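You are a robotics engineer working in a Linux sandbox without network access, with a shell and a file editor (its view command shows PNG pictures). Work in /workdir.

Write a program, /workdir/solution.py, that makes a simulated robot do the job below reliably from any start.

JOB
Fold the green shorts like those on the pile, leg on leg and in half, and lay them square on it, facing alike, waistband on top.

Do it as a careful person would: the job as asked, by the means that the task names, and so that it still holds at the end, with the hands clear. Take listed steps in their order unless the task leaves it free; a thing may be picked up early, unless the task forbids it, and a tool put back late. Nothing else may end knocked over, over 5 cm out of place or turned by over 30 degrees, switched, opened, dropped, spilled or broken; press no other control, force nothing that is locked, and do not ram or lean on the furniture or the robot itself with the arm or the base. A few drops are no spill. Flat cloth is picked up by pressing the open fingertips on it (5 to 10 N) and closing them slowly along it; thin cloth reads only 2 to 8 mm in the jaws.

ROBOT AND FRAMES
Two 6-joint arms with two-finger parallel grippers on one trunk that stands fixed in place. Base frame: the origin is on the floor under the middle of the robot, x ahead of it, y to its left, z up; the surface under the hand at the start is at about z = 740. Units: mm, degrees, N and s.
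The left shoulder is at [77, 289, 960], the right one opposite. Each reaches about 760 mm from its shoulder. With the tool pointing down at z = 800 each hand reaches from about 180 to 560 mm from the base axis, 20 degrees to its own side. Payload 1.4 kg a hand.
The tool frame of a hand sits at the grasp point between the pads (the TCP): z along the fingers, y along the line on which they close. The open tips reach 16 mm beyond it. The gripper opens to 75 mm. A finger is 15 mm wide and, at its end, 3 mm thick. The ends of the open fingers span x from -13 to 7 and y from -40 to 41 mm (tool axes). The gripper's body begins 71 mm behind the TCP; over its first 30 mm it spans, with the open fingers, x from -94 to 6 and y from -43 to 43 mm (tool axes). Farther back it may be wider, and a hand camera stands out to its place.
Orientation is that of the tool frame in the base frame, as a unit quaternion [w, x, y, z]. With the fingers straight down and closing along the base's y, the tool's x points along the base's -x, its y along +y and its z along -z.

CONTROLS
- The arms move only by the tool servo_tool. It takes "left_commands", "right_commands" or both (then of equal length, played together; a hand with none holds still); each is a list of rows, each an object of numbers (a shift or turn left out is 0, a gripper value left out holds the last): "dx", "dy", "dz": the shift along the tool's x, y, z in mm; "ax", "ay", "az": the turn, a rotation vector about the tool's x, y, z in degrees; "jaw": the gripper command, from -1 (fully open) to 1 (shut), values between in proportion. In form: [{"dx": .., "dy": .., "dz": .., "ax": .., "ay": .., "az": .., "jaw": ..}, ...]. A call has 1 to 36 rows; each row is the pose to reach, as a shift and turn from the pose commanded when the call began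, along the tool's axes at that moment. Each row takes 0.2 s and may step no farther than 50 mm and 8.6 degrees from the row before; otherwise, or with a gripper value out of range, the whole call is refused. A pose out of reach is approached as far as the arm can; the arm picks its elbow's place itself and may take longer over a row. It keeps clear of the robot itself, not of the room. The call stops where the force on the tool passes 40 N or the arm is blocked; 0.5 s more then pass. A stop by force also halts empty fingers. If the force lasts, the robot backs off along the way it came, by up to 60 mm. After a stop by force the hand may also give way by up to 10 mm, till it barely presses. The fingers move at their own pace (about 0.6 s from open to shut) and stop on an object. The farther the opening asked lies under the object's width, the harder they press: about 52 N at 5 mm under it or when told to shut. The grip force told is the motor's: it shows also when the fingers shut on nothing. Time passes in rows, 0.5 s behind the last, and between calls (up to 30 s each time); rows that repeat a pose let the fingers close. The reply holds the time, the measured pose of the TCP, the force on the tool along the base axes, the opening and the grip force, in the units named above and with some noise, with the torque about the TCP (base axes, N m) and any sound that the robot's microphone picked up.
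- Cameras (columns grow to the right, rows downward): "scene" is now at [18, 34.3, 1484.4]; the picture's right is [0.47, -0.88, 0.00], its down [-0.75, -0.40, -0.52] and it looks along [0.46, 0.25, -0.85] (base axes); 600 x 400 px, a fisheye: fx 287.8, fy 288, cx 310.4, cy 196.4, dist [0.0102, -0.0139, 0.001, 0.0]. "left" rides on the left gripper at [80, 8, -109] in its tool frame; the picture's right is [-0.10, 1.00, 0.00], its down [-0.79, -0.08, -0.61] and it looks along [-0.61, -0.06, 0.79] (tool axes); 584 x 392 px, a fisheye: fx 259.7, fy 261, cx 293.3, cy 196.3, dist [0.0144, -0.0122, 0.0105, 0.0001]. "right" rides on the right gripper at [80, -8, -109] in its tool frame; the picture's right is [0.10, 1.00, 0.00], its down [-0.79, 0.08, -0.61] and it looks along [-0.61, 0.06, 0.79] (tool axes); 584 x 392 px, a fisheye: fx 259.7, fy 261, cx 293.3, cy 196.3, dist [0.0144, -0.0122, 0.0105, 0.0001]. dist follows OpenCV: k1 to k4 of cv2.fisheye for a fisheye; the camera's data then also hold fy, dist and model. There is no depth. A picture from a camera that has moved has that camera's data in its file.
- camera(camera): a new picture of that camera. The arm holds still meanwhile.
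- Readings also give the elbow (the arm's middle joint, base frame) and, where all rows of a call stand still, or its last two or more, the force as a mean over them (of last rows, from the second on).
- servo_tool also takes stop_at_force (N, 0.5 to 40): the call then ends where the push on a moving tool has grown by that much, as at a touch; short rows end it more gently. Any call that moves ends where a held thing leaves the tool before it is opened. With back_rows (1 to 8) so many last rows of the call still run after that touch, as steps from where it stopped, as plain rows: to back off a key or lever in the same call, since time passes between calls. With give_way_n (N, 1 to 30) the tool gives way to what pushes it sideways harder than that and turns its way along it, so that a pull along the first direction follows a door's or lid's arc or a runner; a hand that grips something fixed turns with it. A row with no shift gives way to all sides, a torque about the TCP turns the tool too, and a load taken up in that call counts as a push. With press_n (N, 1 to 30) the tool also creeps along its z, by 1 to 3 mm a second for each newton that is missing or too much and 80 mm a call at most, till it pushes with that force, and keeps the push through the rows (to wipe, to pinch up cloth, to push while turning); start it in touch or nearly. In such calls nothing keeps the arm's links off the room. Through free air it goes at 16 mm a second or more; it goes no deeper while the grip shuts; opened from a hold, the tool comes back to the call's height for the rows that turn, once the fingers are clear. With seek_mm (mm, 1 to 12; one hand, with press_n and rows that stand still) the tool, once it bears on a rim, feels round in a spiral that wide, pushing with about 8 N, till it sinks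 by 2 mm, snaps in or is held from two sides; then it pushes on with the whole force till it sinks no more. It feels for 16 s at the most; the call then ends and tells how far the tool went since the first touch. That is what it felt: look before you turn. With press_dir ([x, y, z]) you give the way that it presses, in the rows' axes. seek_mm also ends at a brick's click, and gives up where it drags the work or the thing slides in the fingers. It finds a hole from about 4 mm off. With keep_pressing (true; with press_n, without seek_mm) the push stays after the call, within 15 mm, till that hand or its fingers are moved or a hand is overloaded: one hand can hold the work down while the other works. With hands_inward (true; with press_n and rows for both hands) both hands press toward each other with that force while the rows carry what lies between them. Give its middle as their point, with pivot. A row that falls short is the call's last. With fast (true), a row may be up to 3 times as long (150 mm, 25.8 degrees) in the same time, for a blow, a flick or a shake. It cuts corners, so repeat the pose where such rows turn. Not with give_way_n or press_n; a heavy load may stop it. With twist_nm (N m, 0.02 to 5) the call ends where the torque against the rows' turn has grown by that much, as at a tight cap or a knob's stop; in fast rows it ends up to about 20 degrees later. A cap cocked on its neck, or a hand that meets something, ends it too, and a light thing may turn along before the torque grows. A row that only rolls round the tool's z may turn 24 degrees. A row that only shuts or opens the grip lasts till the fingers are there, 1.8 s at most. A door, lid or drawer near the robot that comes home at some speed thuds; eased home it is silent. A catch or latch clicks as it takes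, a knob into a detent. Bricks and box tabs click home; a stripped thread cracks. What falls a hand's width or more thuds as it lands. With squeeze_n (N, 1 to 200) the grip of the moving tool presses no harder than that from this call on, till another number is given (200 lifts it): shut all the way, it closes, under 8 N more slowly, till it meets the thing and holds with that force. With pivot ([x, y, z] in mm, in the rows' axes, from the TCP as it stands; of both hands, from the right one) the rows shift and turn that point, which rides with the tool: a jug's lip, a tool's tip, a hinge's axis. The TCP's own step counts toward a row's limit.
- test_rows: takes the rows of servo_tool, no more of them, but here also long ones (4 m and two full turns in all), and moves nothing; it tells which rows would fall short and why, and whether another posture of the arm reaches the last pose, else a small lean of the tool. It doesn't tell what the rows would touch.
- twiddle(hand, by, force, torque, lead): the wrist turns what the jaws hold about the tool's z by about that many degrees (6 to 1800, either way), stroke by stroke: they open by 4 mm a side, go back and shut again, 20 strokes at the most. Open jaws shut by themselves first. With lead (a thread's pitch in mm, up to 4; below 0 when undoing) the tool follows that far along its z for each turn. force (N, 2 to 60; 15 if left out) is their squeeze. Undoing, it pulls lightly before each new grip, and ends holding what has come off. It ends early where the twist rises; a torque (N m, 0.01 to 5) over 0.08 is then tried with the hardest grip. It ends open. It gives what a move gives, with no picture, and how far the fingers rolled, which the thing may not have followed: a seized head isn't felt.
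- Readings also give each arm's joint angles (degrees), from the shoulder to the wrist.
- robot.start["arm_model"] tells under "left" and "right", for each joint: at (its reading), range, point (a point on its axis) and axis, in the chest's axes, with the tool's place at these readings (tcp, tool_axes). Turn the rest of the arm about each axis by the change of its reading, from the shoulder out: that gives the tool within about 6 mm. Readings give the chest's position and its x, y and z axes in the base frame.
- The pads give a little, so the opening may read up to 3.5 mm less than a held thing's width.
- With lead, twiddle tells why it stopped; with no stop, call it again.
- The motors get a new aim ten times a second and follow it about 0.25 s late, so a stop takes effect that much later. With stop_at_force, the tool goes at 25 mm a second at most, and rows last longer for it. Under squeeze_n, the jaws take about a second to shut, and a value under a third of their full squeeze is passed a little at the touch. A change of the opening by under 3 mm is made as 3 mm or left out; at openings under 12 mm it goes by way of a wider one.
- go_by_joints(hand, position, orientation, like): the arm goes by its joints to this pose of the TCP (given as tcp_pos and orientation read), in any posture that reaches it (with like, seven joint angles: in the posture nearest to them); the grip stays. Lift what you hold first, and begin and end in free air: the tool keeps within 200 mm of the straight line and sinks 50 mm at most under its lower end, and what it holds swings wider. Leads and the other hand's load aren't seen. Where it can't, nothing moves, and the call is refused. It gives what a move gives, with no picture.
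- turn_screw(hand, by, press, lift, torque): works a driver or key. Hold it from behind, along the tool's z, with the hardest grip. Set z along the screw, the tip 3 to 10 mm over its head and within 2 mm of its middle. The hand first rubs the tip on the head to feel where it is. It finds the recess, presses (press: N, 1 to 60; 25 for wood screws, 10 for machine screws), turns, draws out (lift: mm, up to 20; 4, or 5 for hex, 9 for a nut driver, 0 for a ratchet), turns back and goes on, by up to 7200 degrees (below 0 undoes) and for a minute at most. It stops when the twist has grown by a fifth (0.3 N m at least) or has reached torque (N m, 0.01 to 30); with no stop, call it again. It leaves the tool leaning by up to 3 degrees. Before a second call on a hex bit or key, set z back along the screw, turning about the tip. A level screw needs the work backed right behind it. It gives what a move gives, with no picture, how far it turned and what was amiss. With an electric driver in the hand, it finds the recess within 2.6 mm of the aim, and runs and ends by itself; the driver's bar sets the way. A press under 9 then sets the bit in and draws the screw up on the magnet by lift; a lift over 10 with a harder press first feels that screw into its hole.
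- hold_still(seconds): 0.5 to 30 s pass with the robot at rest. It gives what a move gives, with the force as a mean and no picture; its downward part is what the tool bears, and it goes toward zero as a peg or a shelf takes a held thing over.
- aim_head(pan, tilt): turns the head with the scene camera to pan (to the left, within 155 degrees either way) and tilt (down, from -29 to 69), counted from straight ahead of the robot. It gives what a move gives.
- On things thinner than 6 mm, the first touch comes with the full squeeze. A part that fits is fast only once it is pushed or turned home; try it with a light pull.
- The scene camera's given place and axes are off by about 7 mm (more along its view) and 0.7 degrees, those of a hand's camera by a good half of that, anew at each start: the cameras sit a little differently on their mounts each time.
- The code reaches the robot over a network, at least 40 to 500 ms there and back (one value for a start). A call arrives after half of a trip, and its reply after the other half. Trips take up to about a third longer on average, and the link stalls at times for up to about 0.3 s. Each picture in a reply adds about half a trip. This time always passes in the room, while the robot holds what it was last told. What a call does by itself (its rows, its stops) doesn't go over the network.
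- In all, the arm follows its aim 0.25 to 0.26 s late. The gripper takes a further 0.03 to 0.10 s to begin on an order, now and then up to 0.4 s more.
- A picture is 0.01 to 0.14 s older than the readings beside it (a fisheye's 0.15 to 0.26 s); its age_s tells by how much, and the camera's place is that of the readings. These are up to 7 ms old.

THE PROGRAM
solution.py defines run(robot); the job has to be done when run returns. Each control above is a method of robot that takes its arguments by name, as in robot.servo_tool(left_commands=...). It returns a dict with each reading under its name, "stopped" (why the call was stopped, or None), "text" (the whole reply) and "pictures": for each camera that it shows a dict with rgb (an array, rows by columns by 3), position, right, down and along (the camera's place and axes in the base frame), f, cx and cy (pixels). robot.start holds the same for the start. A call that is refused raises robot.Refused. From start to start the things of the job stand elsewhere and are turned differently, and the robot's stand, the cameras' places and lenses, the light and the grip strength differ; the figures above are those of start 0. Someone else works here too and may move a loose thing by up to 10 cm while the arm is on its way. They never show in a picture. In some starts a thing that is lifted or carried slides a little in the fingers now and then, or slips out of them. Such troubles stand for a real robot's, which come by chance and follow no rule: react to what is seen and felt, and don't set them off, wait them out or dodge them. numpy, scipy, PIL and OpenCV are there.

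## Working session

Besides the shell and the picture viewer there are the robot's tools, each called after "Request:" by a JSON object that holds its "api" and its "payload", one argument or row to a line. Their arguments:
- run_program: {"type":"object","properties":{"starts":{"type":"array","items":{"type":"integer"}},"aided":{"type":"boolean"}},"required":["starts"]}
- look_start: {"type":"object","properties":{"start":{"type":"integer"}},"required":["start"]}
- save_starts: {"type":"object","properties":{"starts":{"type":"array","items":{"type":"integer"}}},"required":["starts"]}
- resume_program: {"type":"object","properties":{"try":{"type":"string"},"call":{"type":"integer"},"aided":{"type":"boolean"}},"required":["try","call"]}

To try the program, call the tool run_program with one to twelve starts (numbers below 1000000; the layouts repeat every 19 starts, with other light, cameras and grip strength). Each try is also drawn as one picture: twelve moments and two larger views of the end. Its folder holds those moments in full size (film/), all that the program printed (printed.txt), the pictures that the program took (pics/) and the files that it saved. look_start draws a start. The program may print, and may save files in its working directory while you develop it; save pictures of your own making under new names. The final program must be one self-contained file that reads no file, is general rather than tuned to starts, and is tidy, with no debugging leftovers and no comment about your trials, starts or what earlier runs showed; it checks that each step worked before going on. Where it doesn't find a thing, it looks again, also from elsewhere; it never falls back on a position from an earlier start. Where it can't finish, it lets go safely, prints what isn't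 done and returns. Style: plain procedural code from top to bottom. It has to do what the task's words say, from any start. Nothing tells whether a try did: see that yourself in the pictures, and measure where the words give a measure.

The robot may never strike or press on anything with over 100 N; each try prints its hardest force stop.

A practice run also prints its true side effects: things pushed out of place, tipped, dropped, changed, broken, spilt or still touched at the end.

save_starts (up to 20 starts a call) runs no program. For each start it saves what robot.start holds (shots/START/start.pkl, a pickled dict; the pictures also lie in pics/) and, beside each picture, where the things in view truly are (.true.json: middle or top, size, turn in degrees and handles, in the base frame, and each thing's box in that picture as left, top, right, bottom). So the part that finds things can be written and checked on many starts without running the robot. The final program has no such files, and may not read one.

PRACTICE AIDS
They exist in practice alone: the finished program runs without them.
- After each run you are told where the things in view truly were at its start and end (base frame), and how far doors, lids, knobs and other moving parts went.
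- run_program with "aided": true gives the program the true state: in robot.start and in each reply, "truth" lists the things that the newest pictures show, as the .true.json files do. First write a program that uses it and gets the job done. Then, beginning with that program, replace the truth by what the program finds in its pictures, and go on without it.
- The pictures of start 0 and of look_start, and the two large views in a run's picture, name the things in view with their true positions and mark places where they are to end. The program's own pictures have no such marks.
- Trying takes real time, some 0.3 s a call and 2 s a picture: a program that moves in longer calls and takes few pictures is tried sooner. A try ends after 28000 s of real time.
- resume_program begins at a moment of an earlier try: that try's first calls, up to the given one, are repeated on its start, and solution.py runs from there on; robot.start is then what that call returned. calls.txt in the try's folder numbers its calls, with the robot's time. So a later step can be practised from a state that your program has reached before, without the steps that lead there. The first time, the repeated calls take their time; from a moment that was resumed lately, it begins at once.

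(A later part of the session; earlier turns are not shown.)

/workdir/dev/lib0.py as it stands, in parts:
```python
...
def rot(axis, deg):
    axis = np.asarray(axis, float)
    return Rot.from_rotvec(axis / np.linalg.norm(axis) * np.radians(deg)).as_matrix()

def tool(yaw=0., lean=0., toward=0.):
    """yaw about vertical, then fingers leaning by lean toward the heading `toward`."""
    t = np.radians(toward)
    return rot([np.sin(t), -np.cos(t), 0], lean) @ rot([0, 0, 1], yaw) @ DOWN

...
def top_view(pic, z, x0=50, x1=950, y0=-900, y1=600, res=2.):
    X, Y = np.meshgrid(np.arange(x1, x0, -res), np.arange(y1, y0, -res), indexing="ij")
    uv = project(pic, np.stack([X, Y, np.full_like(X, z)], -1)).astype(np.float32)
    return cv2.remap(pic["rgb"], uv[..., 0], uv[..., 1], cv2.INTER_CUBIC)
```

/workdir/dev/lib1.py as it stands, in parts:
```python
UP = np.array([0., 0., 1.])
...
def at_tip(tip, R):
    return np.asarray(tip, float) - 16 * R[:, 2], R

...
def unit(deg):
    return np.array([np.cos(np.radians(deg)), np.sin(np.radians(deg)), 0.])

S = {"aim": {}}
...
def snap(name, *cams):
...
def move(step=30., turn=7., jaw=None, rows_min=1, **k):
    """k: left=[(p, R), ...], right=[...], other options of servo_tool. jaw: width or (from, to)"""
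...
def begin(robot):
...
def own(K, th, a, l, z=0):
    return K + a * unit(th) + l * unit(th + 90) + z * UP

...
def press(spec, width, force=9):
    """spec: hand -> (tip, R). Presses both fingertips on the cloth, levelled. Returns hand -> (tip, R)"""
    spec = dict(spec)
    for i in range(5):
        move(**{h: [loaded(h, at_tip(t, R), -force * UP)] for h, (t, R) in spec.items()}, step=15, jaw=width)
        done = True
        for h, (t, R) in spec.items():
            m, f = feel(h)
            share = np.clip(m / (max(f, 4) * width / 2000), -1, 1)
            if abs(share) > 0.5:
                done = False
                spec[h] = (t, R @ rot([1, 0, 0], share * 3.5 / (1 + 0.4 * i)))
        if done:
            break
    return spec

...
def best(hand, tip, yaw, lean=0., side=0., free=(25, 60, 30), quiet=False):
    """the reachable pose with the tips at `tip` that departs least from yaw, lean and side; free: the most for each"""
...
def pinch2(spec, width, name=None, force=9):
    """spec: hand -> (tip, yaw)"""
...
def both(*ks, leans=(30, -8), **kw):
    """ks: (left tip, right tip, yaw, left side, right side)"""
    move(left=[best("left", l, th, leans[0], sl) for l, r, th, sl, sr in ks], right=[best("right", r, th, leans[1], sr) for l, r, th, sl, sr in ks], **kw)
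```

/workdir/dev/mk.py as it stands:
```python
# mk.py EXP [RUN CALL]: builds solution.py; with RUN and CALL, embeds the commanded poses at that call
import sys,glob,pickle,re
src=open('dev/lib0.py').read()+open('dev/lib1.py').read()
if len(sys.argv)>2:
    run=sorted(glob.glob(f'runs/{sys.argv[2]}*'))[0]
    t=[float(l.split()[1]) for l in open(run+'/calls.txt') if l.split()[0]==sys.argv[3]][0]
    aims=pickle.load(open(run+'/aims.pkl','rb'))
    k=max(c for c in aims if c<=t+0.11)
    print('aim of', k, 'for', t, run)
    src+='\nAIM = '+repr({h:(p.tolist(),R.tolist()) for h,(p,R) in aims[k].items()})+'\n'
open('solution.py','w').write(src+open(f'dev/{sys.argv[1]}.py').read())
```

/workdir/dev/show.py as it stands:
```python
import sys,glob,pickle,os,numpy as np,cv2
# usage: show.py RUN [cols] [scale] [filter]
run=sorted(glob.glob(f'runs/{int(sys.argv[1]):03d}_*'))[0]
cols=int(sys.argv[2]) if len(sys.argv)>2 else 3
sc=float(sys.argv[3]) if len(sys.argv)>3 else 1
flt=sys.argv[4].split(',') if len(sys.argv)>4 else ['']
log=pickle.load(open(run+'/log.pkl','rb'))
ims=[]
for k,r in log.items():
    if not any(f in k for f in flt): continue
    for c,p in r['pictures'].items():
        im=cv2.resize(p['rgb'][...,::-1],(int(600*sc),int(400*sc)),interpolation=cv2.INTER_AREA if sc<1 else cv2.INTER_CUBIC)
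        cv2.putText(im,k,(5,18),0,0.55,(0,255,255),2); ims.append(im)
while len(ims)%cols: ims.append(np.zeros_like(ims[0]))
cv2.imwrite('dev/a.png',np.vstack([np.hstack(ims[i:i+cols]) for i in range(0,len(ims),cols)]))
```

```bash
cd /workdir && cat > dev/e17.py <<'E'

def cross(*ks, ll=0, lr=0, **kw):
    """ks: (left tip, theta, side)"""
    L = [best("left", np.array(t, float), th - 90, ll, sd) for t, th, sd in ks]
    R = [best("right", np.array(t, float) + 215 * unit(th - 90), th - 90, lr, sd) for t, th, sd in ks]
    move(left=L, right=R, **kw)

def run(robot):
    begin(robot)
    th = 7
    K = np.array([658, 303, 740.]) - 278 * unit(th)
    move(left=[best("left", own(K, th, 0, -35, 90), th - 90)], right=[best("right", (400, -200, 900), th - 70)], step=48, jaw=70)
    move(right=[best("right", own(K, th, 0, -250, 90), th - 90, free=(12, 50, 0))], step=48)
    spec = pinch2({"left": (own(K, th, 0, -35, 5), th - 90), "right": (own(K, th, 0, -250, 3), th - 90)}, 70, "x")
    snap("pinched", "scene")
    t = own(K, th, 0, -35)
    cross((t + 80 * UP, th, 0), (t + 180 * UP, th, 0), (t + 290 * UP, th, 10), lr=-20, step=35)
    snap("up", "scene", "left", "right")
    cross(((585, 110, 1040), 13, 35), lr=-10, step=30)
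    snap("hang", "scene", "left", "right")
E
python3 dev/mk.py e17 024 42
```

```text
aim of 74.9 for 75.2 runs/024_start0
```

Request:
{"api": "resume_program", "payload": {
  "try": "024_start0",
  "call": 42,
  "aided": true
}}

```text
start 0: the program ran to its end; ended at 104 s after 23 calls; force stops 0; side effects: porch shorts is still touched; picture: runs/025_start0/film.png
truly, at the start (base frame, mm): green shorts middle [463.0, 15.0, 743.0], its own corners (two of the hem, then the upper outer ends) [[242.0, 344.0, 746.0], [209.0, -289.0, 746.0], [694.0, -196.0, 747.0], [714.0, 197.0, 751.0]], the middle of its top edge [705.0, 2.0, 742.0], 100% lying open; folded beige shorts middle [399.0, -588.0, 764.0], turned -78.0 degrees; folded blue shorts middle [394.0, -583.0, 748.0], turned -81.0 degrees
truly, at the end (base frame, mm): green shorts middle [586.0, 94.0, 888.0], its own corners (two of the hem, then the upper outer ends) [[510.0, 82.0, 742.0], [496.0, 51.0, 755.0], [581.0, 53.0, 747.0], [576.0, 90.0, 741.0]], the middle of its top edge [641.0, 189.0, 772.0], 11% lying open
405.8  16.8 747.9] lean=20 F=[-5.2, -4.2, 15.4] w=69.7 g=0.1 t=87.7  err [14.7 22.5 42.8] [11s]
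   Mx -0.14 F [0.1, -1.3, 12.9] ytilt 1.4 z 741.9
   Mx -0.48 F [-5.2, -4.2, 15.4] ytilt 1.9 z 747.9
move left tip=[383.1 229.1 741.9] lean=2 F=[-1.0, -0.4, 12.6] w=69.7 g=0.0 t=88.7  err [11.6 -3.1 10.6] [7s]
move right tip=[405.9  17.2 748. ] lean=20 F=[0.7, -5.4, 17.7] w=69.7 g=0.0 t=88.7  err [16.2 23.5 43.5] [7s]
   Mx -0.16 F [-1.0, -0.4, 12.6] ytilt 1.4 z 741.9
   Mx 0.49 F [0.7, -5.4, 17.7] ytilt 2.3 z 748.0
  TRUTH x0 {'centre': [432, 160, 746], 'top_z': 767, 'own_corners': [[197, -7, 742], [200, -19, 764], [672, 107, 752], [667, 130, 742]], 'neck': [658, 303, 751]}
move left tip=[386.5 229.3 742.4] lean=3 F=[0.2, -2.0, 13.3] w=10.7 g=40.7 t=92.5  err [14.7 -2.9 11.1] [28s]
move right tip=[406.4  15.3 748. ] lean=20 F=[-1.6, -5.8, 17.3] w=0.0 g=11.4 t=92.5  err [16.6 21.6 43.5] [28s]
  TRUTH x1 {'centre': [428, 169, 747], 'top_z': 780, 'own_corners': [[194, 17, 741], [194, 10, 767], [659, 125, 759], [654, 145, 743]], 'neck': [632, 319, 752]}
move left tip=[387.5 230.4 744.3] lean=3 F=[0.4, -1.4, 6.6] w=10.4 g=40.0 t=94.6  err [ 1.1 -3.8 -2.7] [9s]
move right tip=[409.3  19.6 751.8] lean=21 F=[-2.2, 0.0, 0.6] w=0.0 g=11.4 t=94.6  err [-3.1 -1.6  6.7] [9s]
  TRUTH pinched {'centre': [428, 169, 747], 'top_z': 780, 'own_corners': [[193, 18, 741], [194, 11, 767], [659, 125, 759], [654, 145, 743]], 'neck': [632, 319, 752]}
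   best right [413.  21. 820.] -> [-80. -22.   0.] 
   best right [413.  21. 920.] -> [-80. -22.   0.] 
   best right [ 413.   21. 1030.] -> [-78. -22.   5.] 
move left tip=[ 384.8  235.1 1007.3] lean=8 F=[-0.5, 0.1, -3.3] w=7.0 g=41.3 t=98.1  err [ -0.9   1.1 -22.6] [20s]
move right tip=[ 412.2   22.1 1018. ] lean=24 F=[-1.1, -1.3, -0.9] w=0.0 g=11.3 t=98.1  err [ -0.1   0.9 -12.1] [20s]
  TRUTH up {'centre': [391, 207, 879], 'top_z': 1036, 'own_corners': [[308, 168, 741], [299, 142, 757], [405, 137, 742], [412, 160, 741]], 'neck': [426, 306, 756]}
   best left [ 585.  110. 1040.] -> [-77.   8.  40.] 
   best right [ 633.  -99. 1040.] -> [-77. -12.  38.] 
move left tip=[ 575.2  113.7 1019.8] lean=37 F=[-3.3, 2.0, -5.8] w=6.5 g=46.3 t=102.2  err [ -9.1   4.1 -19.7] [15s]
move right tip=[ 629.5  -98.1 1045.6] lean=41 F=[2.2, 1.8, 1.6] w=0.0 g=11.3 t=102.2  err [-4.   1.   5.3] [15s]
  TRUTH hang {'centre': [584, 92, 887], 'top_z': 1038, 'own_corners': [[508, 81, 743], [495, 48, 756], [575, 49, 748], [576, 90, 741]], 'neck': [624, 182, 767]}
```

```bash
cd /workdir && python3 dev/show.py 25 4 0.8; head -30 runs/025_start0/printed.txt | cut -c1-200
```

```text
move left tip=[381.8 232.5 823.1] lean=1 F=[-2.4, -0.4, -0.1] w=69.7 g=0.2 t=79.6  err [-4.4 -1.5 -6.9] [5s]
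move right tip=[ 401.3 -200.3  894.6] lean=2 F=[-1.9, -0.7, 0.2] w=70.2 g=0.1 t=79.6  err [ 1.  -0.7 -5.4] [5s]
   best right [413.  21. 830.] -> [-80. -20.   0.] 
move right tip=[408.6  20.1 830.5] lean=20 F=[-1.7, -2.0, 0.4] w=70.2 g=0.0 t=81.4  err [-4.2 -1.   0.5] [2s]
   best right [413.  21. 745.] -> [-80. -20.   0.] 
move left tip=[389.  228.4 772.6] lean=2 F=[-0.7, 0.0, 0.6] w=69.7 g=0.1 t=82.6  err [ 2.4 -5.5 -4.4] [2s]
move right tip=[416.1  25.  779.8] lean=20 F=[0.8, 0.7, 1.7] w=70.2 g=0.1 t=82.6  err [3.2 3.8 4.8] [2s]
move left tip=[383.2 228.9 742.8] lean=2 F=[-2.7, -0.1, 11.5] w=69.4 g=0.1 t=84.7  err [ 8.8 -2.7 11.4] [13s]
move right tip=[407.6  15.6 749.2] lean=19 F=[-3.4, -3.6, 16.0] w=69.7 g=0.1 t=84.7  err [13.2 20.2 43.1] [13s]
   Mx -0.32 F [-2.7, -0.1, 11.5] ytilt -0.8 z 742.8
   Mx -0.53 F [-3.4, -3.6, 16.0] ytilt -1.5 z 749.2
move left tip=[383.4 229.7 742. ] lean=2 F=[0.0, -2.4, 12.4] w=69.7 g=0.0 t=85.7  err [11.9 -2.5 10.7] [6s]
move right tip=[406.2  17.1 748.5] lean=19 F=[-4.4, -4.6, 19.9] w=69.4 g=0.0 t=85.7  err [14.9 22.9 43.4] [6s]
   Mx -0.11 F [0.0, -2.4, 12.4] ytilt 1.5 z 742.0
   Mx -0.60 F [-4.4, -4.6, 19.9] ytilt 0.8 z 748.5
move left tip=[383.1 229.  741.9] lean=2 F=[0.3, -0.5, 13.0] w=69.7 g=0.1 t=86.7  err [11.6 -3.2 10.6] [7s]
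move right tip=[405.7  16.9 747.9] lean=20 F=[1.0, -4.4, 18.0] w=70.2 g=0.8 t=86.7  err [16.4 23.3 43.6] [7s]
   Mx -0.17 F [0.3, -0.5, 13.0] ytilt 1.4 z 741.9
   Mx 0.57 F [1.0, -4.4, 18.0] ytilt 2.3 z 747.9
move left tip=[383.1 229.1 741.9] lean=2 F=[0.1, -1.3, 12.9] w=69.7 g=0.0 t=87.7  err [11.6 -3.1 10.6] [11s]
move right tip=[405.8  16.8 747.9] lean=20 F=[-5.2, -4.2, 15.4] w=69.7 g=0.1 t=87.7  err [14.7 22.5 42.8] [11s]
   Mx -0.14 F [0.1, -1.3, 12.9] ytilt 1.4 z 741.9
   Mx -0.48 F [-5.2, -4.2, 15.4] ytilt 1.9 z 747.9
move left tip=[383.1 229.1 741.9] lean=2 F=[-1.0, -0.4, 12.6] w=69.7 g=0.0 t=88.7  err [11.6 -3.1 10.6] [7s]
move right tip=[405.9  17.2 748. ] lean=20 F=[0.7, -5.4, 17.7] w=69.7 g=0.0 t=88.7  err [16.2 23.5 43.5] [7s]
   Mx -0.16 F [-1.0, -0.4, 12.6] ytilt 1.4 z 741.9
   Mx 0.49 F [0.7, -5.4, 17.7] ytilt 2.3 z 748.0
  TRUTH x0 {'centre': [432, 160, 746], 'top_z': 767, 'own_corners': [[197, -7, 742], [200, -19, 764], [672, 107, 752], [667, 130, 742]], 'neck': [658, 303, 751]}
move left tip=[386.5 229.3 742.4] lean=3 F=[0.2, -2.0, 13.3] w=10.7 g=40.7 t=92.5  err [14.7 -2.9 11.1] [28s]
move right tip=[406.4  15.3 748. ] lean=20 F=[-1.6, -5.8, 17.3] w=0.0 g=11.4 t=92.5  err [16.6 21.6 43.5] [28s]
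```

View /workdir/dev/a.png

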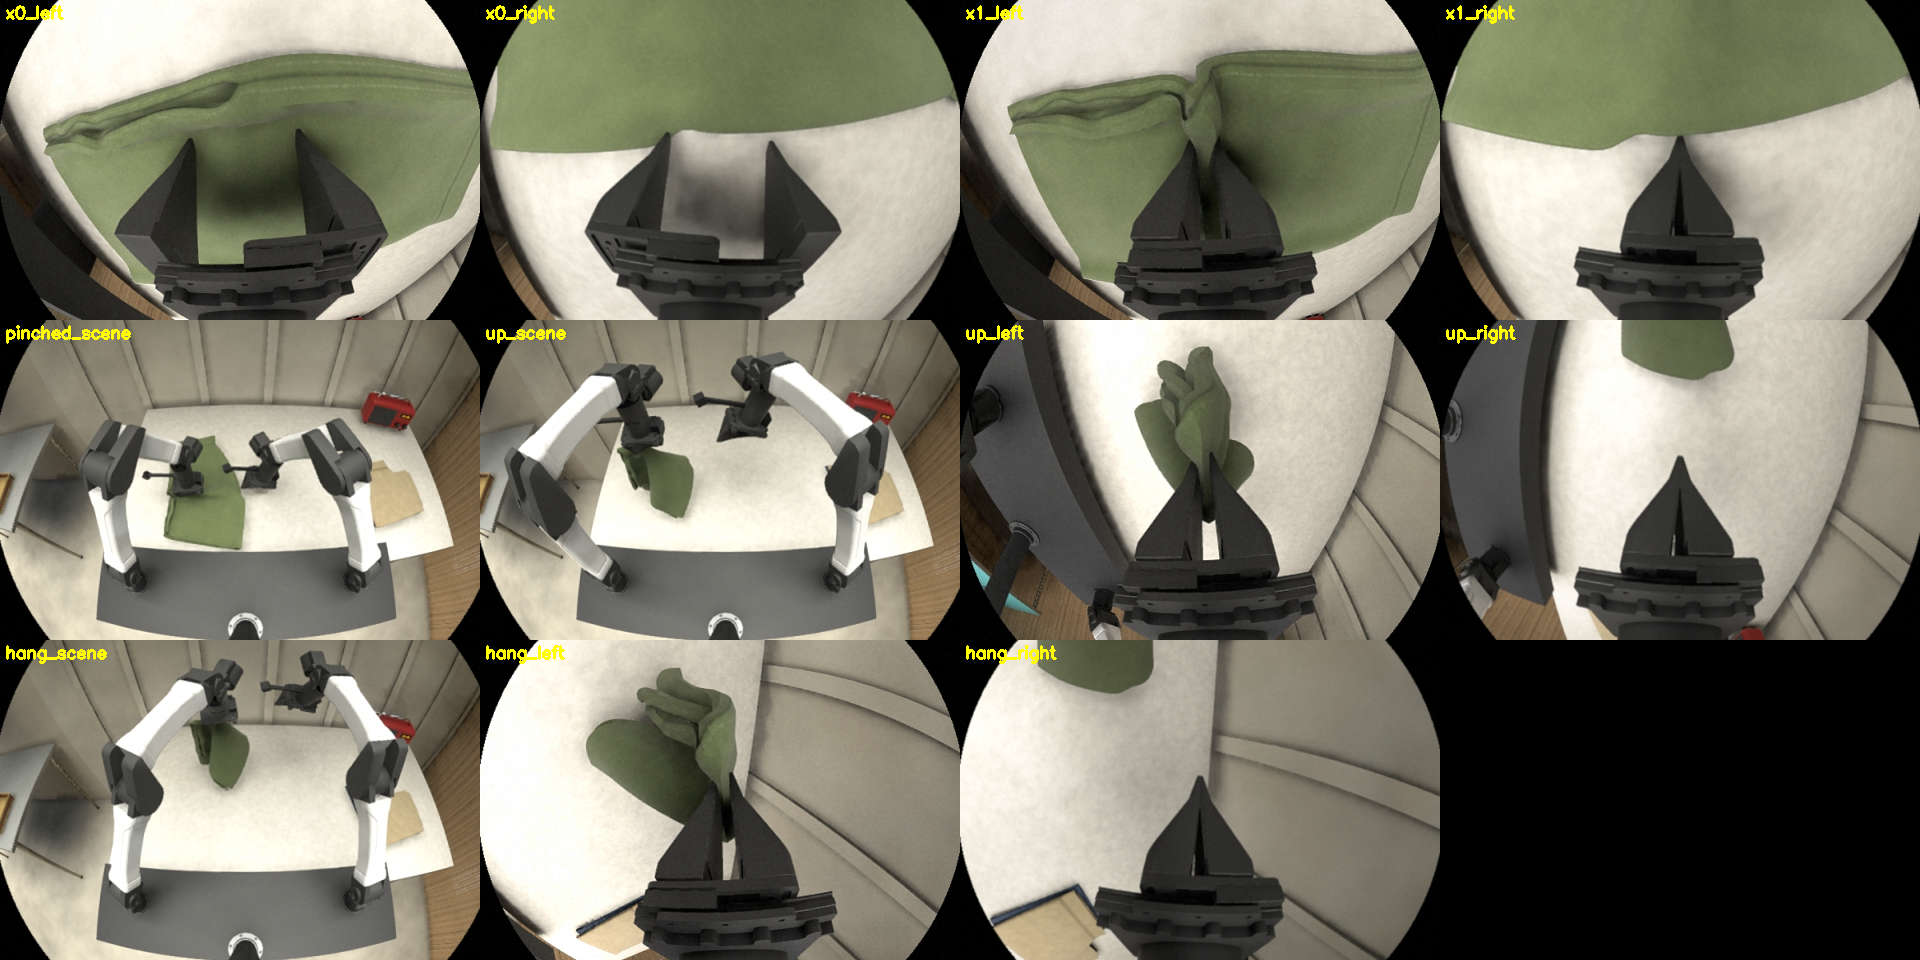

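```bash
cd /workdir && python3 - <<'E'
s=open('dev/lib1.py').read()
s=s.replace('''    spec = dict(spec)
    for i in range(5):''','''    spec = dict(spec)
    stride = {h: [3., 0.] for h in spec}
    for i in range(5):''').replace('''                spec[h] = (t, R @ rot([1, 0, 0], share * 3.5 / (1 + 0.4 * i)))''','''                if share * stride[h][1] < 0:
                    stride[h][0] /= 2
                stride[h][1] = share
                spec[h] = (t, R @ rot([1, 0, 0], share * stride[h][0]))''')
open('dev/lib1.py','w').write(s)
s=open('dev/e17.py').read()
s=s.replace('-250','-222').replace('+ 215 *','+ 185 *')
open('dev/e17.py','w').write(s)
E
python3 dev/mk.py e17 024 42
```

```text
aim of 74.9 for 75.2 runs/024_start0
```

Request:
{"api": "resume_program", "payload": {
  "try": "024_start0",
  "call": 42,
  "aided": true
}}

```text
start 0: the program ran to its end; ended at 105 s after 23 calls; force stops 0; side effects: porch shorts is still touched; picture: runs/026_start0/film.png
truly, at the start (base frame, mm): green shorts middle [463.0, 15.0, 743.0], its own corners (two of the hem, then the upper outer ends) [[242.0, 344.0, 746.0], [209.0, -289.0, 746.0], [694.0, -196.0, 747.0], [714.0, 197.0, 751.0]], the middle of its top edge [705.0, 2.0, 742.0], 100% lying open; folded beige shorts middle [399.0, -588.0, 764.0], turned -78.0 degrees; folded blue shorts middle [394.0, -583.0, 748.0], turned -81.0 degrees
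truly, at the end (base frame, mm): green shorts middle [600.0, 37.0, 922.0], its own corners (two of the hem, then the upper outer ends) [[622.0, -105.0, 828.0], [593.0, -100.0, 830.0], [653.0, -40.0, 793.0], [605.0, -32.0, 786.0]], the middle of its top edge [636.0, 130.0, 769.0], 8% lying open
51.1 750.9] lean=21 F=[-0.1, -1.3, 15.4] w=70.2 g=0.1 t=88.1  err [21.7 29.3 47.4] [8s]
   Mx 0.22 F [-0.4, -0.7, 12.1] ytilt 2.2 z 741.9
   Mx 0.19 F [-0.1, -1.3, 15.4] ytilt 1.8 z 750.9
move left tip=[384.  229.8 742. ] lean=2 F=[-2.1, 0.1, 10.0] w=69.7 g=0.0 t=89.1  err [11.5 -2.3 10.7] [15s]
move right tip=[412.2  51.  750.9] lean=21 F=[-0.3, -3.1, 15.9] w=70.2 g=0.1 t=89.1  err [21.7 29.2 47.4] [15s]
   Mx 0.06 F [-2.1, 0.1, 10.0] ytilt 2.0 z 742.0
   Mx 0.16 F [-0.3, -3.1, 15.9] ytilt 1.8 z 750.9
  TRUTH x0 {'centre': [433, 161, 746], 'top_z': 767, 'own_corners': [[207, -11, 742], [210, -23, 767], [671, 107, 753], [666, 130, 742]], 'neck': [658, 303, 751]}
move left tip=[388.2 229.7 742.4] lean=3 F=[0.6, -1.2, 11.6] w=7.0 g=42.0 t=92.8  err [15.6 -2.4 11.1] [39s]
move right tip=[410.8  55.  751.5] lean=22 F=[-0.5, -1.8, 14.1] w=6.5 g=42.5 t=92.8  err [20.3 32.9 47.9] [39s]
  TRUTH x1 {'centre': [430, 163, 747], 'top_z': 779, 'own_corners': [[237, -13, 742], [240, -19, 769], [650, 111, 758], [646, 132, 743]], 'neck': [634, 307, 753]}
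move left tip=[390.3 231.3 743.9] lean=3 F=[-0.8, -0.8, 4.9] w=6.5 g=45.2 t=95.3  err [ 3.7 -2.9 -3.1] [21s]
move right tip=[413.9  57.6 755.3] lean=23 F=[-0.3, -0.1, 2.3] w=6.2 g=41.8 t=95.3  err [ 4.7  8.1 10. ] [21s]
  TRUTH pinched {'centre': [431, 164, 747], 'top_z': 780, 'own_corners': [[237, -11, 742], [240, -16, 768], [650, 111, 759], [646, 132, 744]], 'neck': [634, 307, 753]}
   best right [409.  51. 820.] -> [-78. -22.  -2.] 
   best right [409.  51. 920.] -> [-78. -22.  -2.] 
   best right [ 409.   51. 1030.] -> [-76. -28.   5.] 
move left tip=[ 386.3  231.1 1009. ] lean=8 F=[-1.1, 0.1, -3.2] w=6.2 g=44.3 t=98.8  err [  0.4  -2.7 -21. ] [36s]
move right tip=[ 406.6   52.1 1010.3] lean=27 F=[-0.8, 0.4, -2.3] w=6.2 g=42.1 t=98.8  err [ -2.1   1.5 -19.6] [36s]
  TRUTH up {'centre': [400, 163, 905], 'top_z': 1037, 'own_corners': [[401, 31, 803], [380, 41, 805], [455, 89, 769], [412, 104, 763]], 'neck': [441, 268, 758]}
   best left [ 585.  110. 1040.] -> [-77.   8.  40.] 
   best right [ 627.  -70. 1040.] -> [-77. -12.  38.] 
move left tip=[ 578.2  110.  1024.8] lean=39 F=[-3.1, 2.0, -2.8] w=6.0 g=43.9 t=103.1  err [ -6.4   0.5 -14.9] [47s]
move right tip=[ 616.5  -69.4 1034.7] lean=39 F=[0.9, 0.4, 0.6] w=6.0 g=49.5 t=103.1  err [-9.8  0.5 -5.2] [47s]
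  TRUTH hang {'centre': [608, 39, 922], 'top_z': 1050, 'own_corners': [[631, -101, 828], [604, -95, 828], [678, -35, 797], [631, -26, 785]], 'neck': [656, 139, 775]}
```

```bash
cd /workdir && python3 dev/show.py 26 4 0.8
```

```text
(no output)
```

View /workdir/dev/a.png

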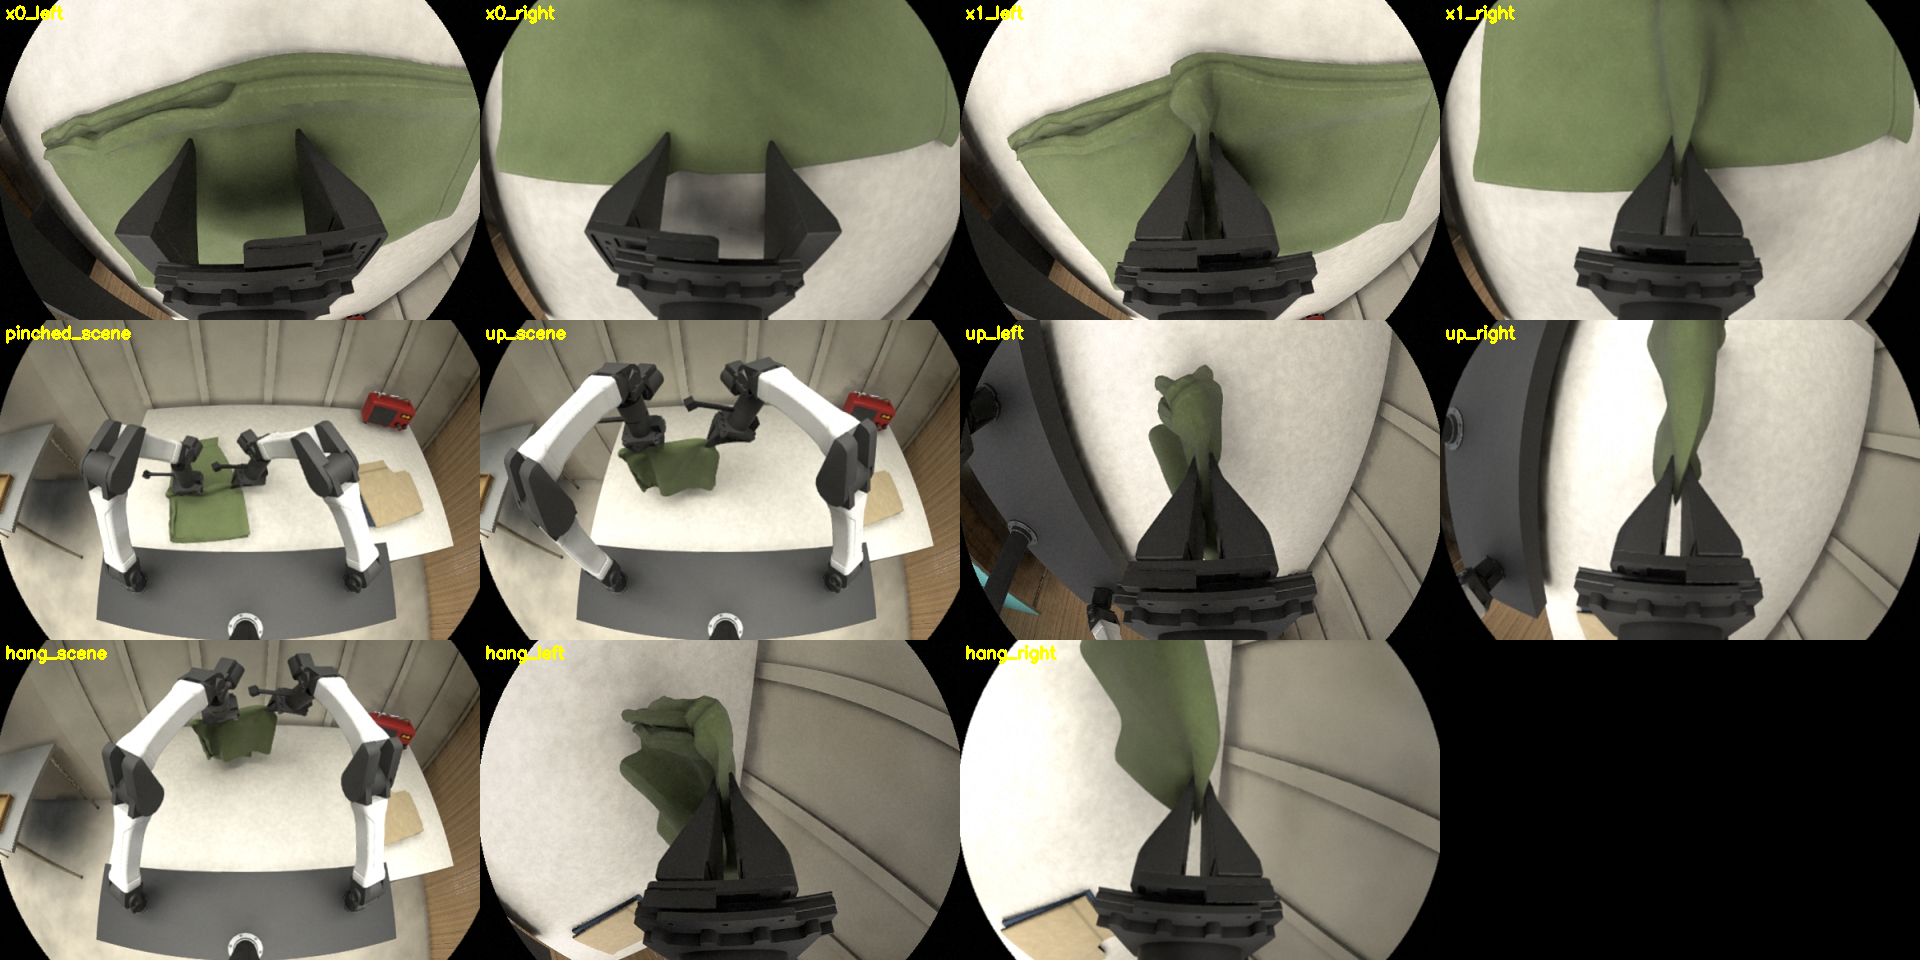

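```bash
cd /workdir && cat > dev/e18.py <<'E'

def cross(*ks, ll=0, lr=0, apart=200, **kw):
    """ks: (left tip, theta, side)"""
    L = [best("left", np.array(t, float), th - 90, ll, sd) for t, th, sd in ks]
    R = [best("right", np.array(t, float) + apart * unit(th - 90), th - 90, lr, sd) for t, th, sd in ks]
    move(left=L, right=R, **kw)

def run(robot):
    begin(robot)
    cross(((575, 108, 1015), 13, 35), ((500, 90, 945), 13, 35), ((405, 68, 910), 13, 30), lr=-15, step=25)
    snap("k0", "scene", "left", "right")
    cross(((330, 50, 830), 13, 20), ((262, 35, 768), 13, 10), lr=-15, step=25)
    snap("laid", "scene", "left", "right")
    move(left=[S["aim"]["left"]], jaw=36)
    p, R = S["aim"]["left"]
    move(left=[(p + 20 * unit(193), R), (p + 20 * unit(193) + 80 * UP, R), best("left", (300, 400, 900), -30)], step=35)
    snap("d", "scene", "right")
E
python3 dev/mk.py e18 026 65
```

```text
aim of 103.1 for 104.3 runs/026_start0
```

Request:
{"api": "resume_program", "payload": {
  "try": "026_start0",
  "call": 65,
  "aided": true
}}

```text
start 0: the program ran to its end; ended at 117 s after 12 calls; force stops 0; side effects: porch shorts is still touched; picture: runs/027_start0/film.png
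truly, at the start (base frame, mm): green shorts middle [463.0, 15.0, 743.0], its own corners (two of the hem, then the upper outer ends) [[242.0, 344.0, 746.0], [209.0, -289.0, 746.0], [694.0, -196.0, 747.0], [714.0, 197.0, 751.0]], the middle of its top edge [705.0, 2.0, 742.0], 100% lying open; folded beige shorts middle [399.0, -588.0, 764.0], turned -78.0 degrees; folded blue shorts middle [394.0, -583.0, 748.0], turned -81.0 degrees
truly, at the end (base frame, mm): green shorts middle [388.0, -22.0, 751.0], its own corners (two of the hem, then the upper outer ends) [[504.0, -140.0, 753.0], [485.0, -139.0, 741.0], [551.0, -76.0, 759.0], [543.0, -58.0, 743.0]], the middle of its top edge [523.0, 118.0, 754.0], 29% lying open; folded blue shorts middle [394.0, -583.0, 748.0], turned -81.0 degrees; folded beige shorts middle [399.0, -588.0, 764.0], turned -78.0 degrees
   best left [ 575.  108. 1015.] -> [-77.   2.  38.] 
move left tip=[407.2  58.1 897.5] lean=29 F=[1.8, -3.5, 0.4] w=6.0 g=43.1 t=107.9  err [  2.3  -9.3 -12.4] [38s]
move right tip=[ 446.6 -120.7  898.2] lean=33 F=[3.3, 1.8, -1.2] w=6.0 g=49.8 t=107.9  err [ -3.    5.8 -11.7] [38s]
  TRUTH k0 {'centre': [465, 1, 808], 'top_z': 919, 'own_corners': [[548, -120, 752], [522, -123, 741], [609, -52, 750], [580, -42, 742]], 'neck': [565, 138, 748]}
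move left tip=[275.3  21.4 770. ] lean=12 F=[1.0, -1.7, -0.8] w=6.0 g=43.5 t=112.1  err [ 12.6 -12.7   1.8] [39s]
move right tip=[ 315.4 -151.9  768.1] lean=21 F=[-0.1, 2.3, 1.6] w=6.0 g=49.1 t=112.1  err [ 8.   7.4 -0.1] [39s]
  TRUTH laid {'centre': [389, -22, 752], 'top_z': 797, 'own_corners': [[504, -139, 753], [485, -139, 741], [550, -75, 761], [543, -58, 744]], 'neck': [523, 118, 755]}
move left tip=[274.5  22.9 769.7] lean=12 F=[0.0, -0.2, 0.5] w=35.9 g=0.0 t=114.5  err [ 11.8 -11.3   1.5] [15s]
move left tip=[265.3  23.7 767.3] lean=12 F=[-0.6, 0.1, 0.6] w=35.9 g=0.1 t=115.6  err [ -38.  -376.3 -133. ] [8s]
  TEXT clock: 115.6
left_tcp_pos: [262.0, 23.7, 783.0]
left_orientation: [0.081, 0.621, 0.777, 0.063]
left_force: [-0.6, 0.1, 0.6]
left_moment: [0.01, -0.04, -0.01]
left_width: 35.9
left_grip_force: 0.1
left_joint angles: [60.8, 32.8, 0.0, 110.5, 30.8, 100.1, -16.9]
left_elbow: [139.0, 158.0, 1182.2]
left hand out of reach, approached as far as the arm can: row 1 (row 1: the arm would meet the other arm;
  TRUTH d {'centre': [388, -22, 751], 'top_z': 788, 'own_corners': [[504, -140, 753], [485, -139, 741], [551, -76, 759], [543, -58, 743]], 'neck': [523, 118, 754]}
```

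```bash
cd /workdir && python3 dev/show.py 27 3 1
```

```text
(no output)
```

View /workdir/dev/a.png

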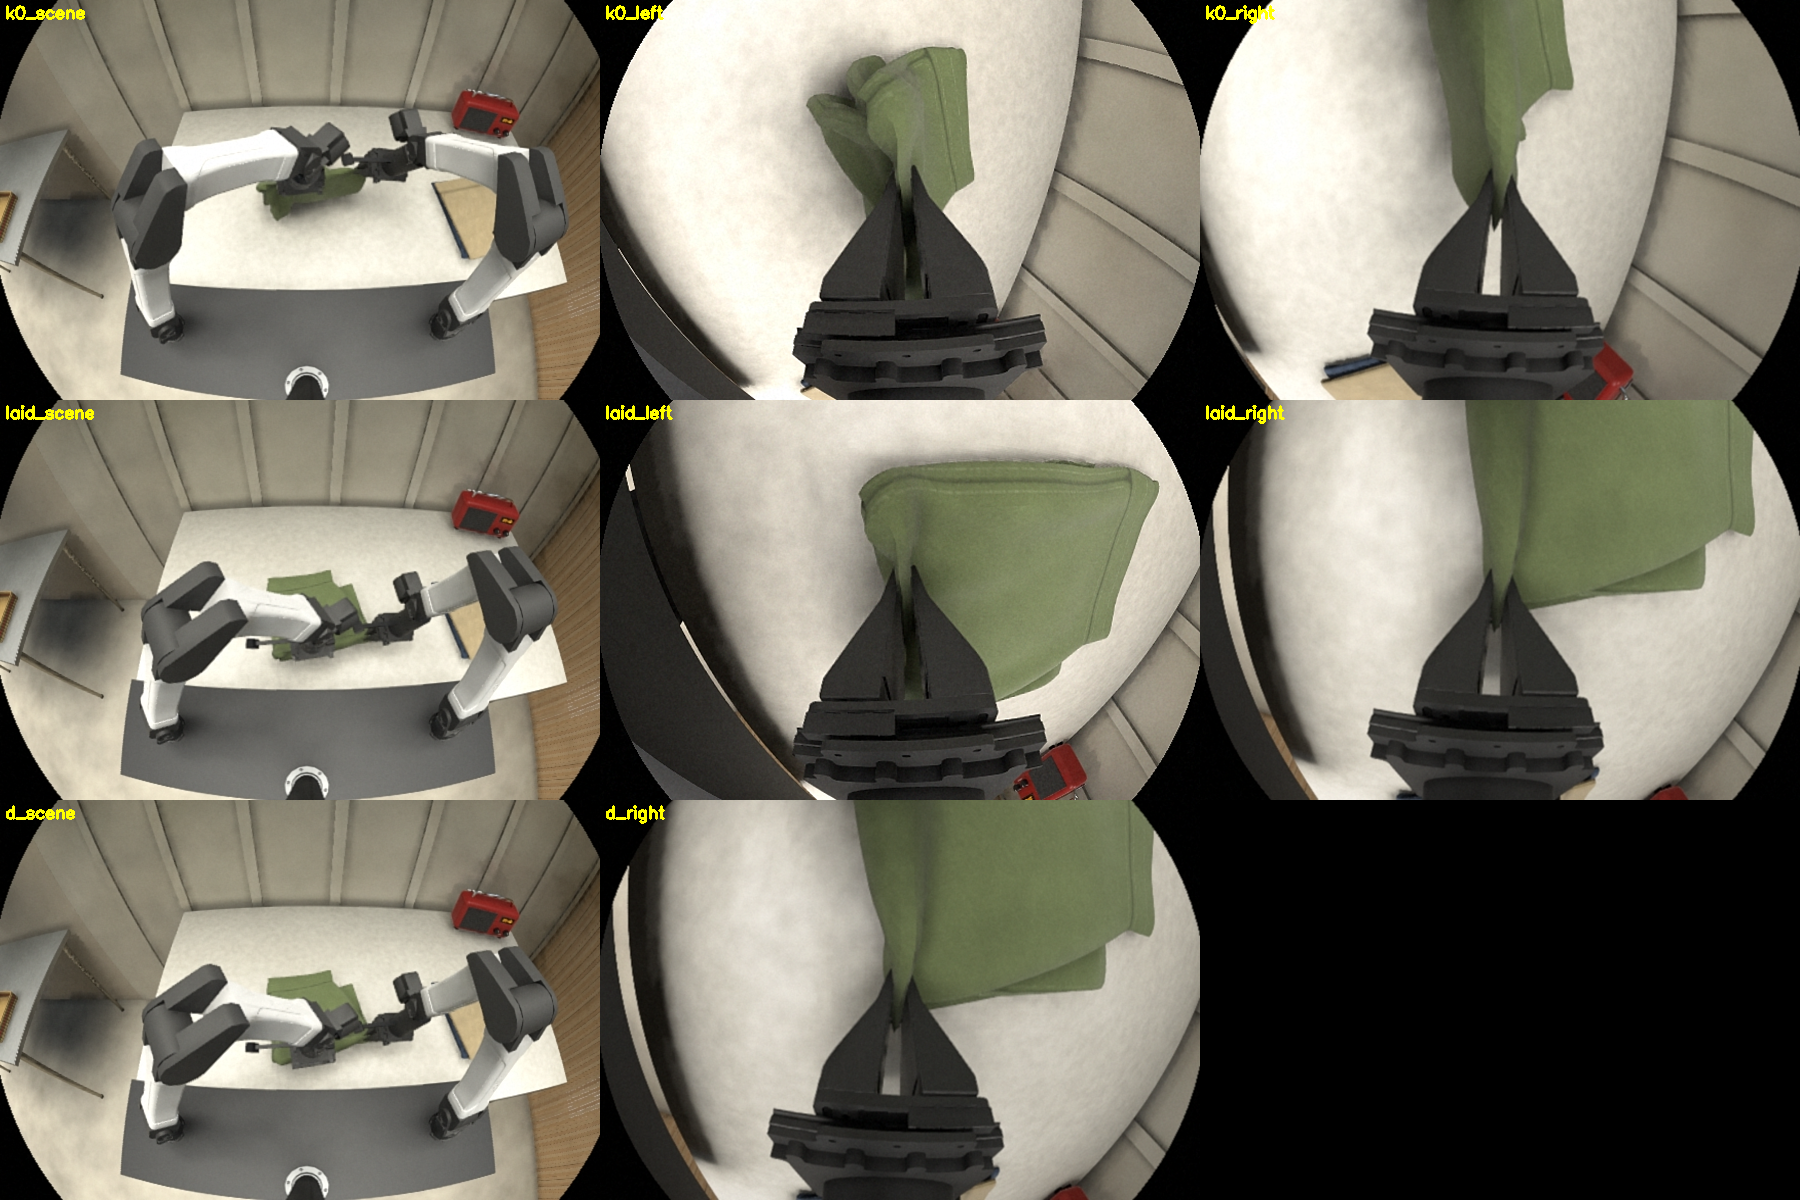

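```bash
cd /workdir && python3 - <<'E'
import pickle
exec(open('dev/lib0.py').read())
ims=[]
l=pickle.load(open('runs/008_start1/log.pkl','rb'))
ims.append(top_view(l['p0_58_scene']['pictures']['scene'],745,120,800,-400,450,1.)[...,::-1].copy())
print([t for t in l['p0_58_scene']['truth']][0])
ims.append(top_view(l['p-60_58_scene']['pictures']['scene'],770,120,800,-900,-350,1.)[...,::-1].copy())
l=pickle.load(open('runs/027_start0/log.pkl','rb'))
ims.append(top_view(l['d_scene']['pictures']['scene'],755,120,800,-300,200,1.)[...,::-1].copy())
im=np.hstack(ims).astype(float)
cv2.imwrite('dev/b.png',np.clip((im-20)*1.25,0,255).astype(np.uint8))
E
```

```text
{'name': 'green shorts', 'centre': [528.0, -65.0, 743.0], 'corners': [[272.0, 237.0, 746.0], [309.0, -396.0, 747.0], [781.0, -249.0, 747.0], [757.0, 143.0, 751.0]], 'top_z': 758.0, 'own_corners': [[272.0, 237.0, 746.0], [309.0, -396.0, 747.0], [781.0, -249.0, 747.0], [757.0, 143.0, 751.0]], 'lies_open': 1.0, 'neck': [770.0, -51.0, 742.0]}
```

View /workdir/dev/b.png

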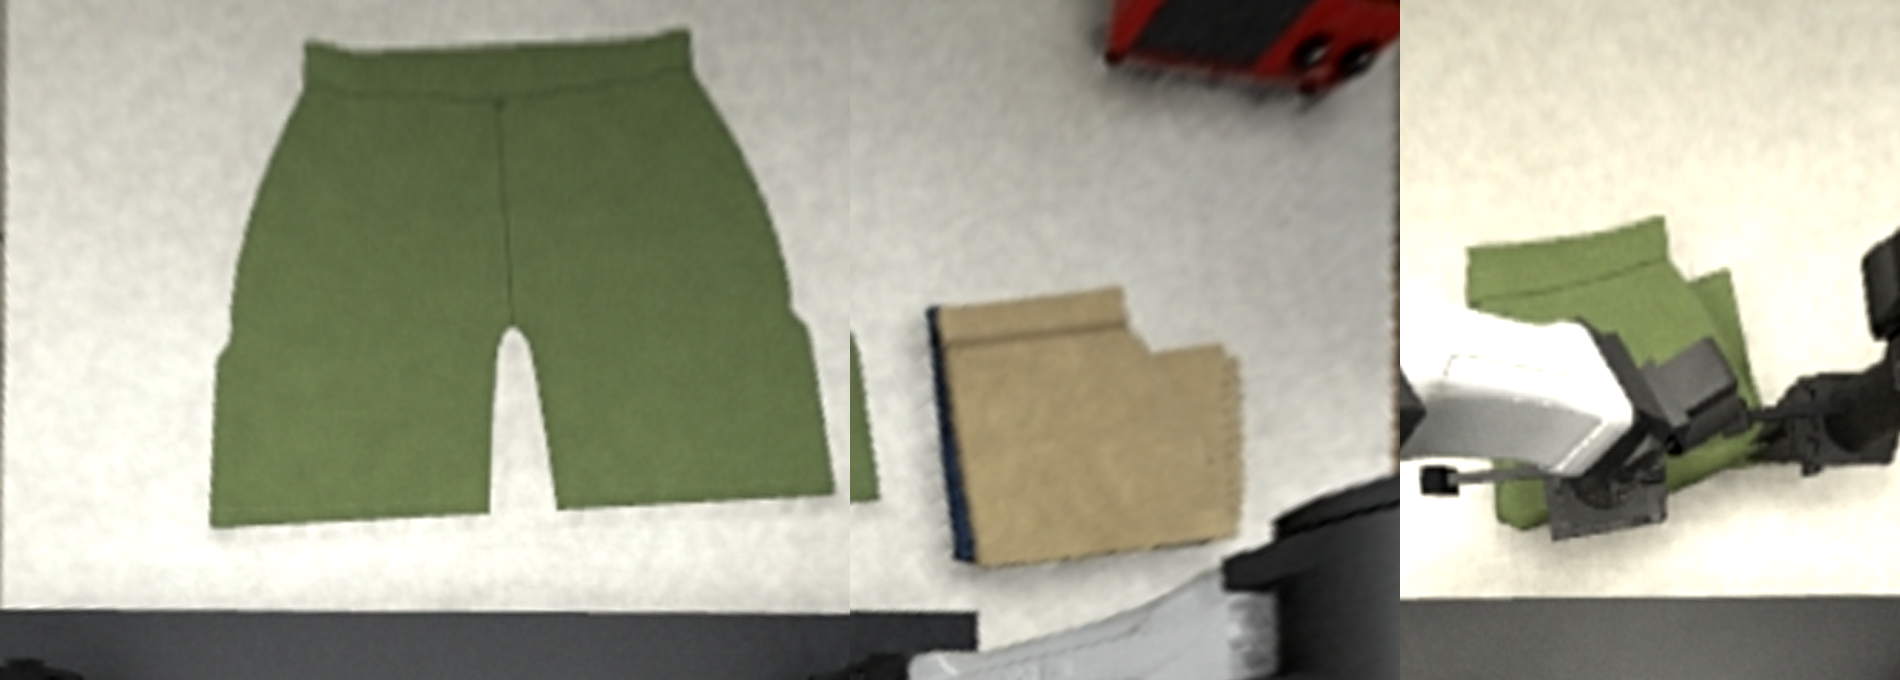

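```bash
cd /workdir && cat runs/013_start0/calls.txt | head -7; ls runs/013_start0 runs/009_start0; grep -h TRUTH runs/009_start0/printed.txt runs/01[0-3]_start0/printed.txt | cut -c1-200| head; head -12 runs/009_start0/printed.txt | cut -c1-200
```

```text
1 1.5 s aim_head
2 3.5 s servo_tool
3 6.2 s servo_tool
4 9.8 s servo_tool
5 10.2 s camera
6 13.3 s servo_tool
7 14.6 s servo_tool
runs/009_start0:
aim_11.7.pkl
aim_14.5.pkl
aim_16.2.pkl
aim_18.2.pkl
aim_21.5.pkl
aim_3.3.pkl
aim_4.9.pkl
aim_8.1.pkl
aim_9.7.pkl
calls.txt
film
film.png
log.pkl
pics
printed.txt
solution.py

runs/013_start0:
aims.pkl
calls.txt
film
film.png
log.pkl
pics
printed.txt
solution.py
  TRUTH slid {'centre': [550, 10, 744], 'top_z': 786, 'own_corners': [[193, 206, 744], [574, -363, 742], [821, -89, 745], [682, 274, 750]], 'neck': [753, 94, 742]}
  TRUTH pressrightleft {'centre': [551, 10, 744], 'top_z': 787, 'own_corners': [[194, 206, 744], [574, -363, 742], [823, -88, 745], [684, 274, 748]], 'neck': [754, 95, 742]}
  TRUTH pinchrightleft {'centre': [557, 14, 744], 'top_z': 787, 'own_corners': [[202, 212, 743], [574, -363, 742], [836, -77, 745], [680, 244, 744]], 'neck': [760, 106, 742]}
  TRUTH pinched {'centre': [557, 14, 744], 'top_z': 787, 'own_corners': [[202, 212, 743], [574, -363, 742], [836, -77, 745], [680, 244, 744]], 'neck': [760, 106, 742]}
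  TRUTH a {'centre': [463, 15, 743], 'top_z': 758, 'own_corners': [[242, 344, 746], [209, -289, 746], [694, -196, 747], [714, 197, 751]], 'neck': [705, 2, 742]}
  TRUTH b {'centre': [463, 15, 743], 'top_z': 758, 'own_corners': [[242, 344, 746], [209, -289, 746], [694, -196, 747], [714, 197, 751]], 'neck': [705, 2, 742]}
  TRUTH slid {'centre': [454, 32, 742], 'top_z': 757, 'own_corners': [[227, 356, 743], [210, -279, 744], [687, -176, 746], [701, 218, 750]], 'neck': [694, 23, 742]}
  TRUTH hem0 {'centre': [453, 36, 742], 'top_z': 757, 'own_corners': [[234, 370, 743], [210, -278, 745], [683, -173, 745], [701, 217, 750]], 'neck': [692, 25, 742]}
  TRUTH hem1 {'centre': [449, 42, 742], 'top_z': 757, 'own_corners': [[244, 366, 742], [210, -275, 745], [679, -166, 745], [696, 226, 750]], 'neck': [688, 32, 742]}
  TRUTH half {'centre': [449, 23, 749], 'top_z': 841, 'own_corners': [[270, 168, 798], [210, -275, 745], [679, -166, 745], [691, 228, 751]], 'neck': [688, 33, 742]}
move left tip=[359.4 214.7 771. ] lean=1 F=[-0.3, 0.3, 1.4] w=0.0 g=29.9 t=3.3  err [ 5.5 -5.6 -6. ] [2s]
move right tip=[ 405.6 -168.9  773.1] lean=1 F=[-2.9, 0.2, 0.3] w=0.0 g=39.9 t=3.3  err [-6.   4.2 -3.9] [2s]
move left tip=[358.7 215.3 739.5] lean=1 F=[0.1, -0.5, 10.7] w=0.0 g=30.1 t=4.9  err [ 6.9 -5.8  6.1] [14s]
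move right tip=[ 410.9 -169.9  741.6] lean=1 F=[-3.7, -1.1, 8.5] w=0.0 g=40.7 t=4.9  err [ 3.2  6.6 12.2] [14s]
move left tip=[351.1 142.4 740.2] lean=2 F=[-0.8, 2.2, 10.3] w=0.0 g=29.9 t=8.1  err [2.9 4.4 8.6] [57s]
move right tip=[ 628.8 -139.3  747. ] lean=25 F=[0.0, -0.6, 8.0] w=0.0 g=40.0 t=8.1  err [15.2  8.6 42. ] [57s]
move left tip=[348.9 134.7 765.5] lean=0 F=[0.1, -0.2, -0.4] w=0.0 g=30.1 t=9.7  err [ -2.6   2.5 -16.5] [29s]
move right tip=[ 635.2 -137.9  761.9] lean=27 F=[4.3, 2.0, -1.2] w=0.0 g=40.0 t=9.7  err [ -5.2   3.3 -19.9] [29s]
move left tip=[385.4 379.5 851.1] lean=1 F=[-1.3, -0.8, 1.2] w=0.0 g=30.1 t=11.7  err [ 5.1 -0.4 -8.9] [14s]
move right tip=[ 421.2 -247.8  846.5] lean=1 F=[3.5, 0.5, -0.8] w=0.0 g=40.5 t=11.7  err [  1.2   1.9 -13.5] [14s]
  TRUTH slid {'centre': [550, 10, 744], 'top_z': 786, 'own_corners': [[193, 206, 744], [574, -363, 742], [821, -89, 745], [682, 274, 750]], 'neck': [753, 94, 742]}
[571.2   8.7 740. ] 24.923063939432552
```

```bash
cd /workdir && cat > dev/e19.py <<'E'

AIM = {"left": at_tip((180, 560, 900), tool(60)), "right": at_tip((280, 100, 840), tool(90, 20, 90))}

def run(robot):
    begin(robot)
    K, th = np.array([425.4, 30.9, 740.]), -2.1
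    move(left=[best("left", (400, 450, 880), 10)], right=[best("right", (400, 30, 830), 10)], step=45)
    pinch2({"right": (own(K, th, 15, 0), 0)}, 50, "c")
    move(left=[best("left", (560, 280, 860), 0, 25)], right=[best("right", own(K, th, 15, 0, 30), 0, 10, 38)], step=45)
    pinch2({"left": (np.array([640, 22, 740.]), 0)}, 50, "w")
    both(((635, 25, 800), (437, 30, 810), 0, -10, 38), ((620, 20, 900), (425, 15, 920), 2, -20, 35), ((600, 0, 1020), (410, -20, 1060), 6, -25, 30), leans=(35, 10), step=35)
    snap("hang", "scene", "left", "right")
E
python3 dev/mk.py e19
```

```text
(no output)
```

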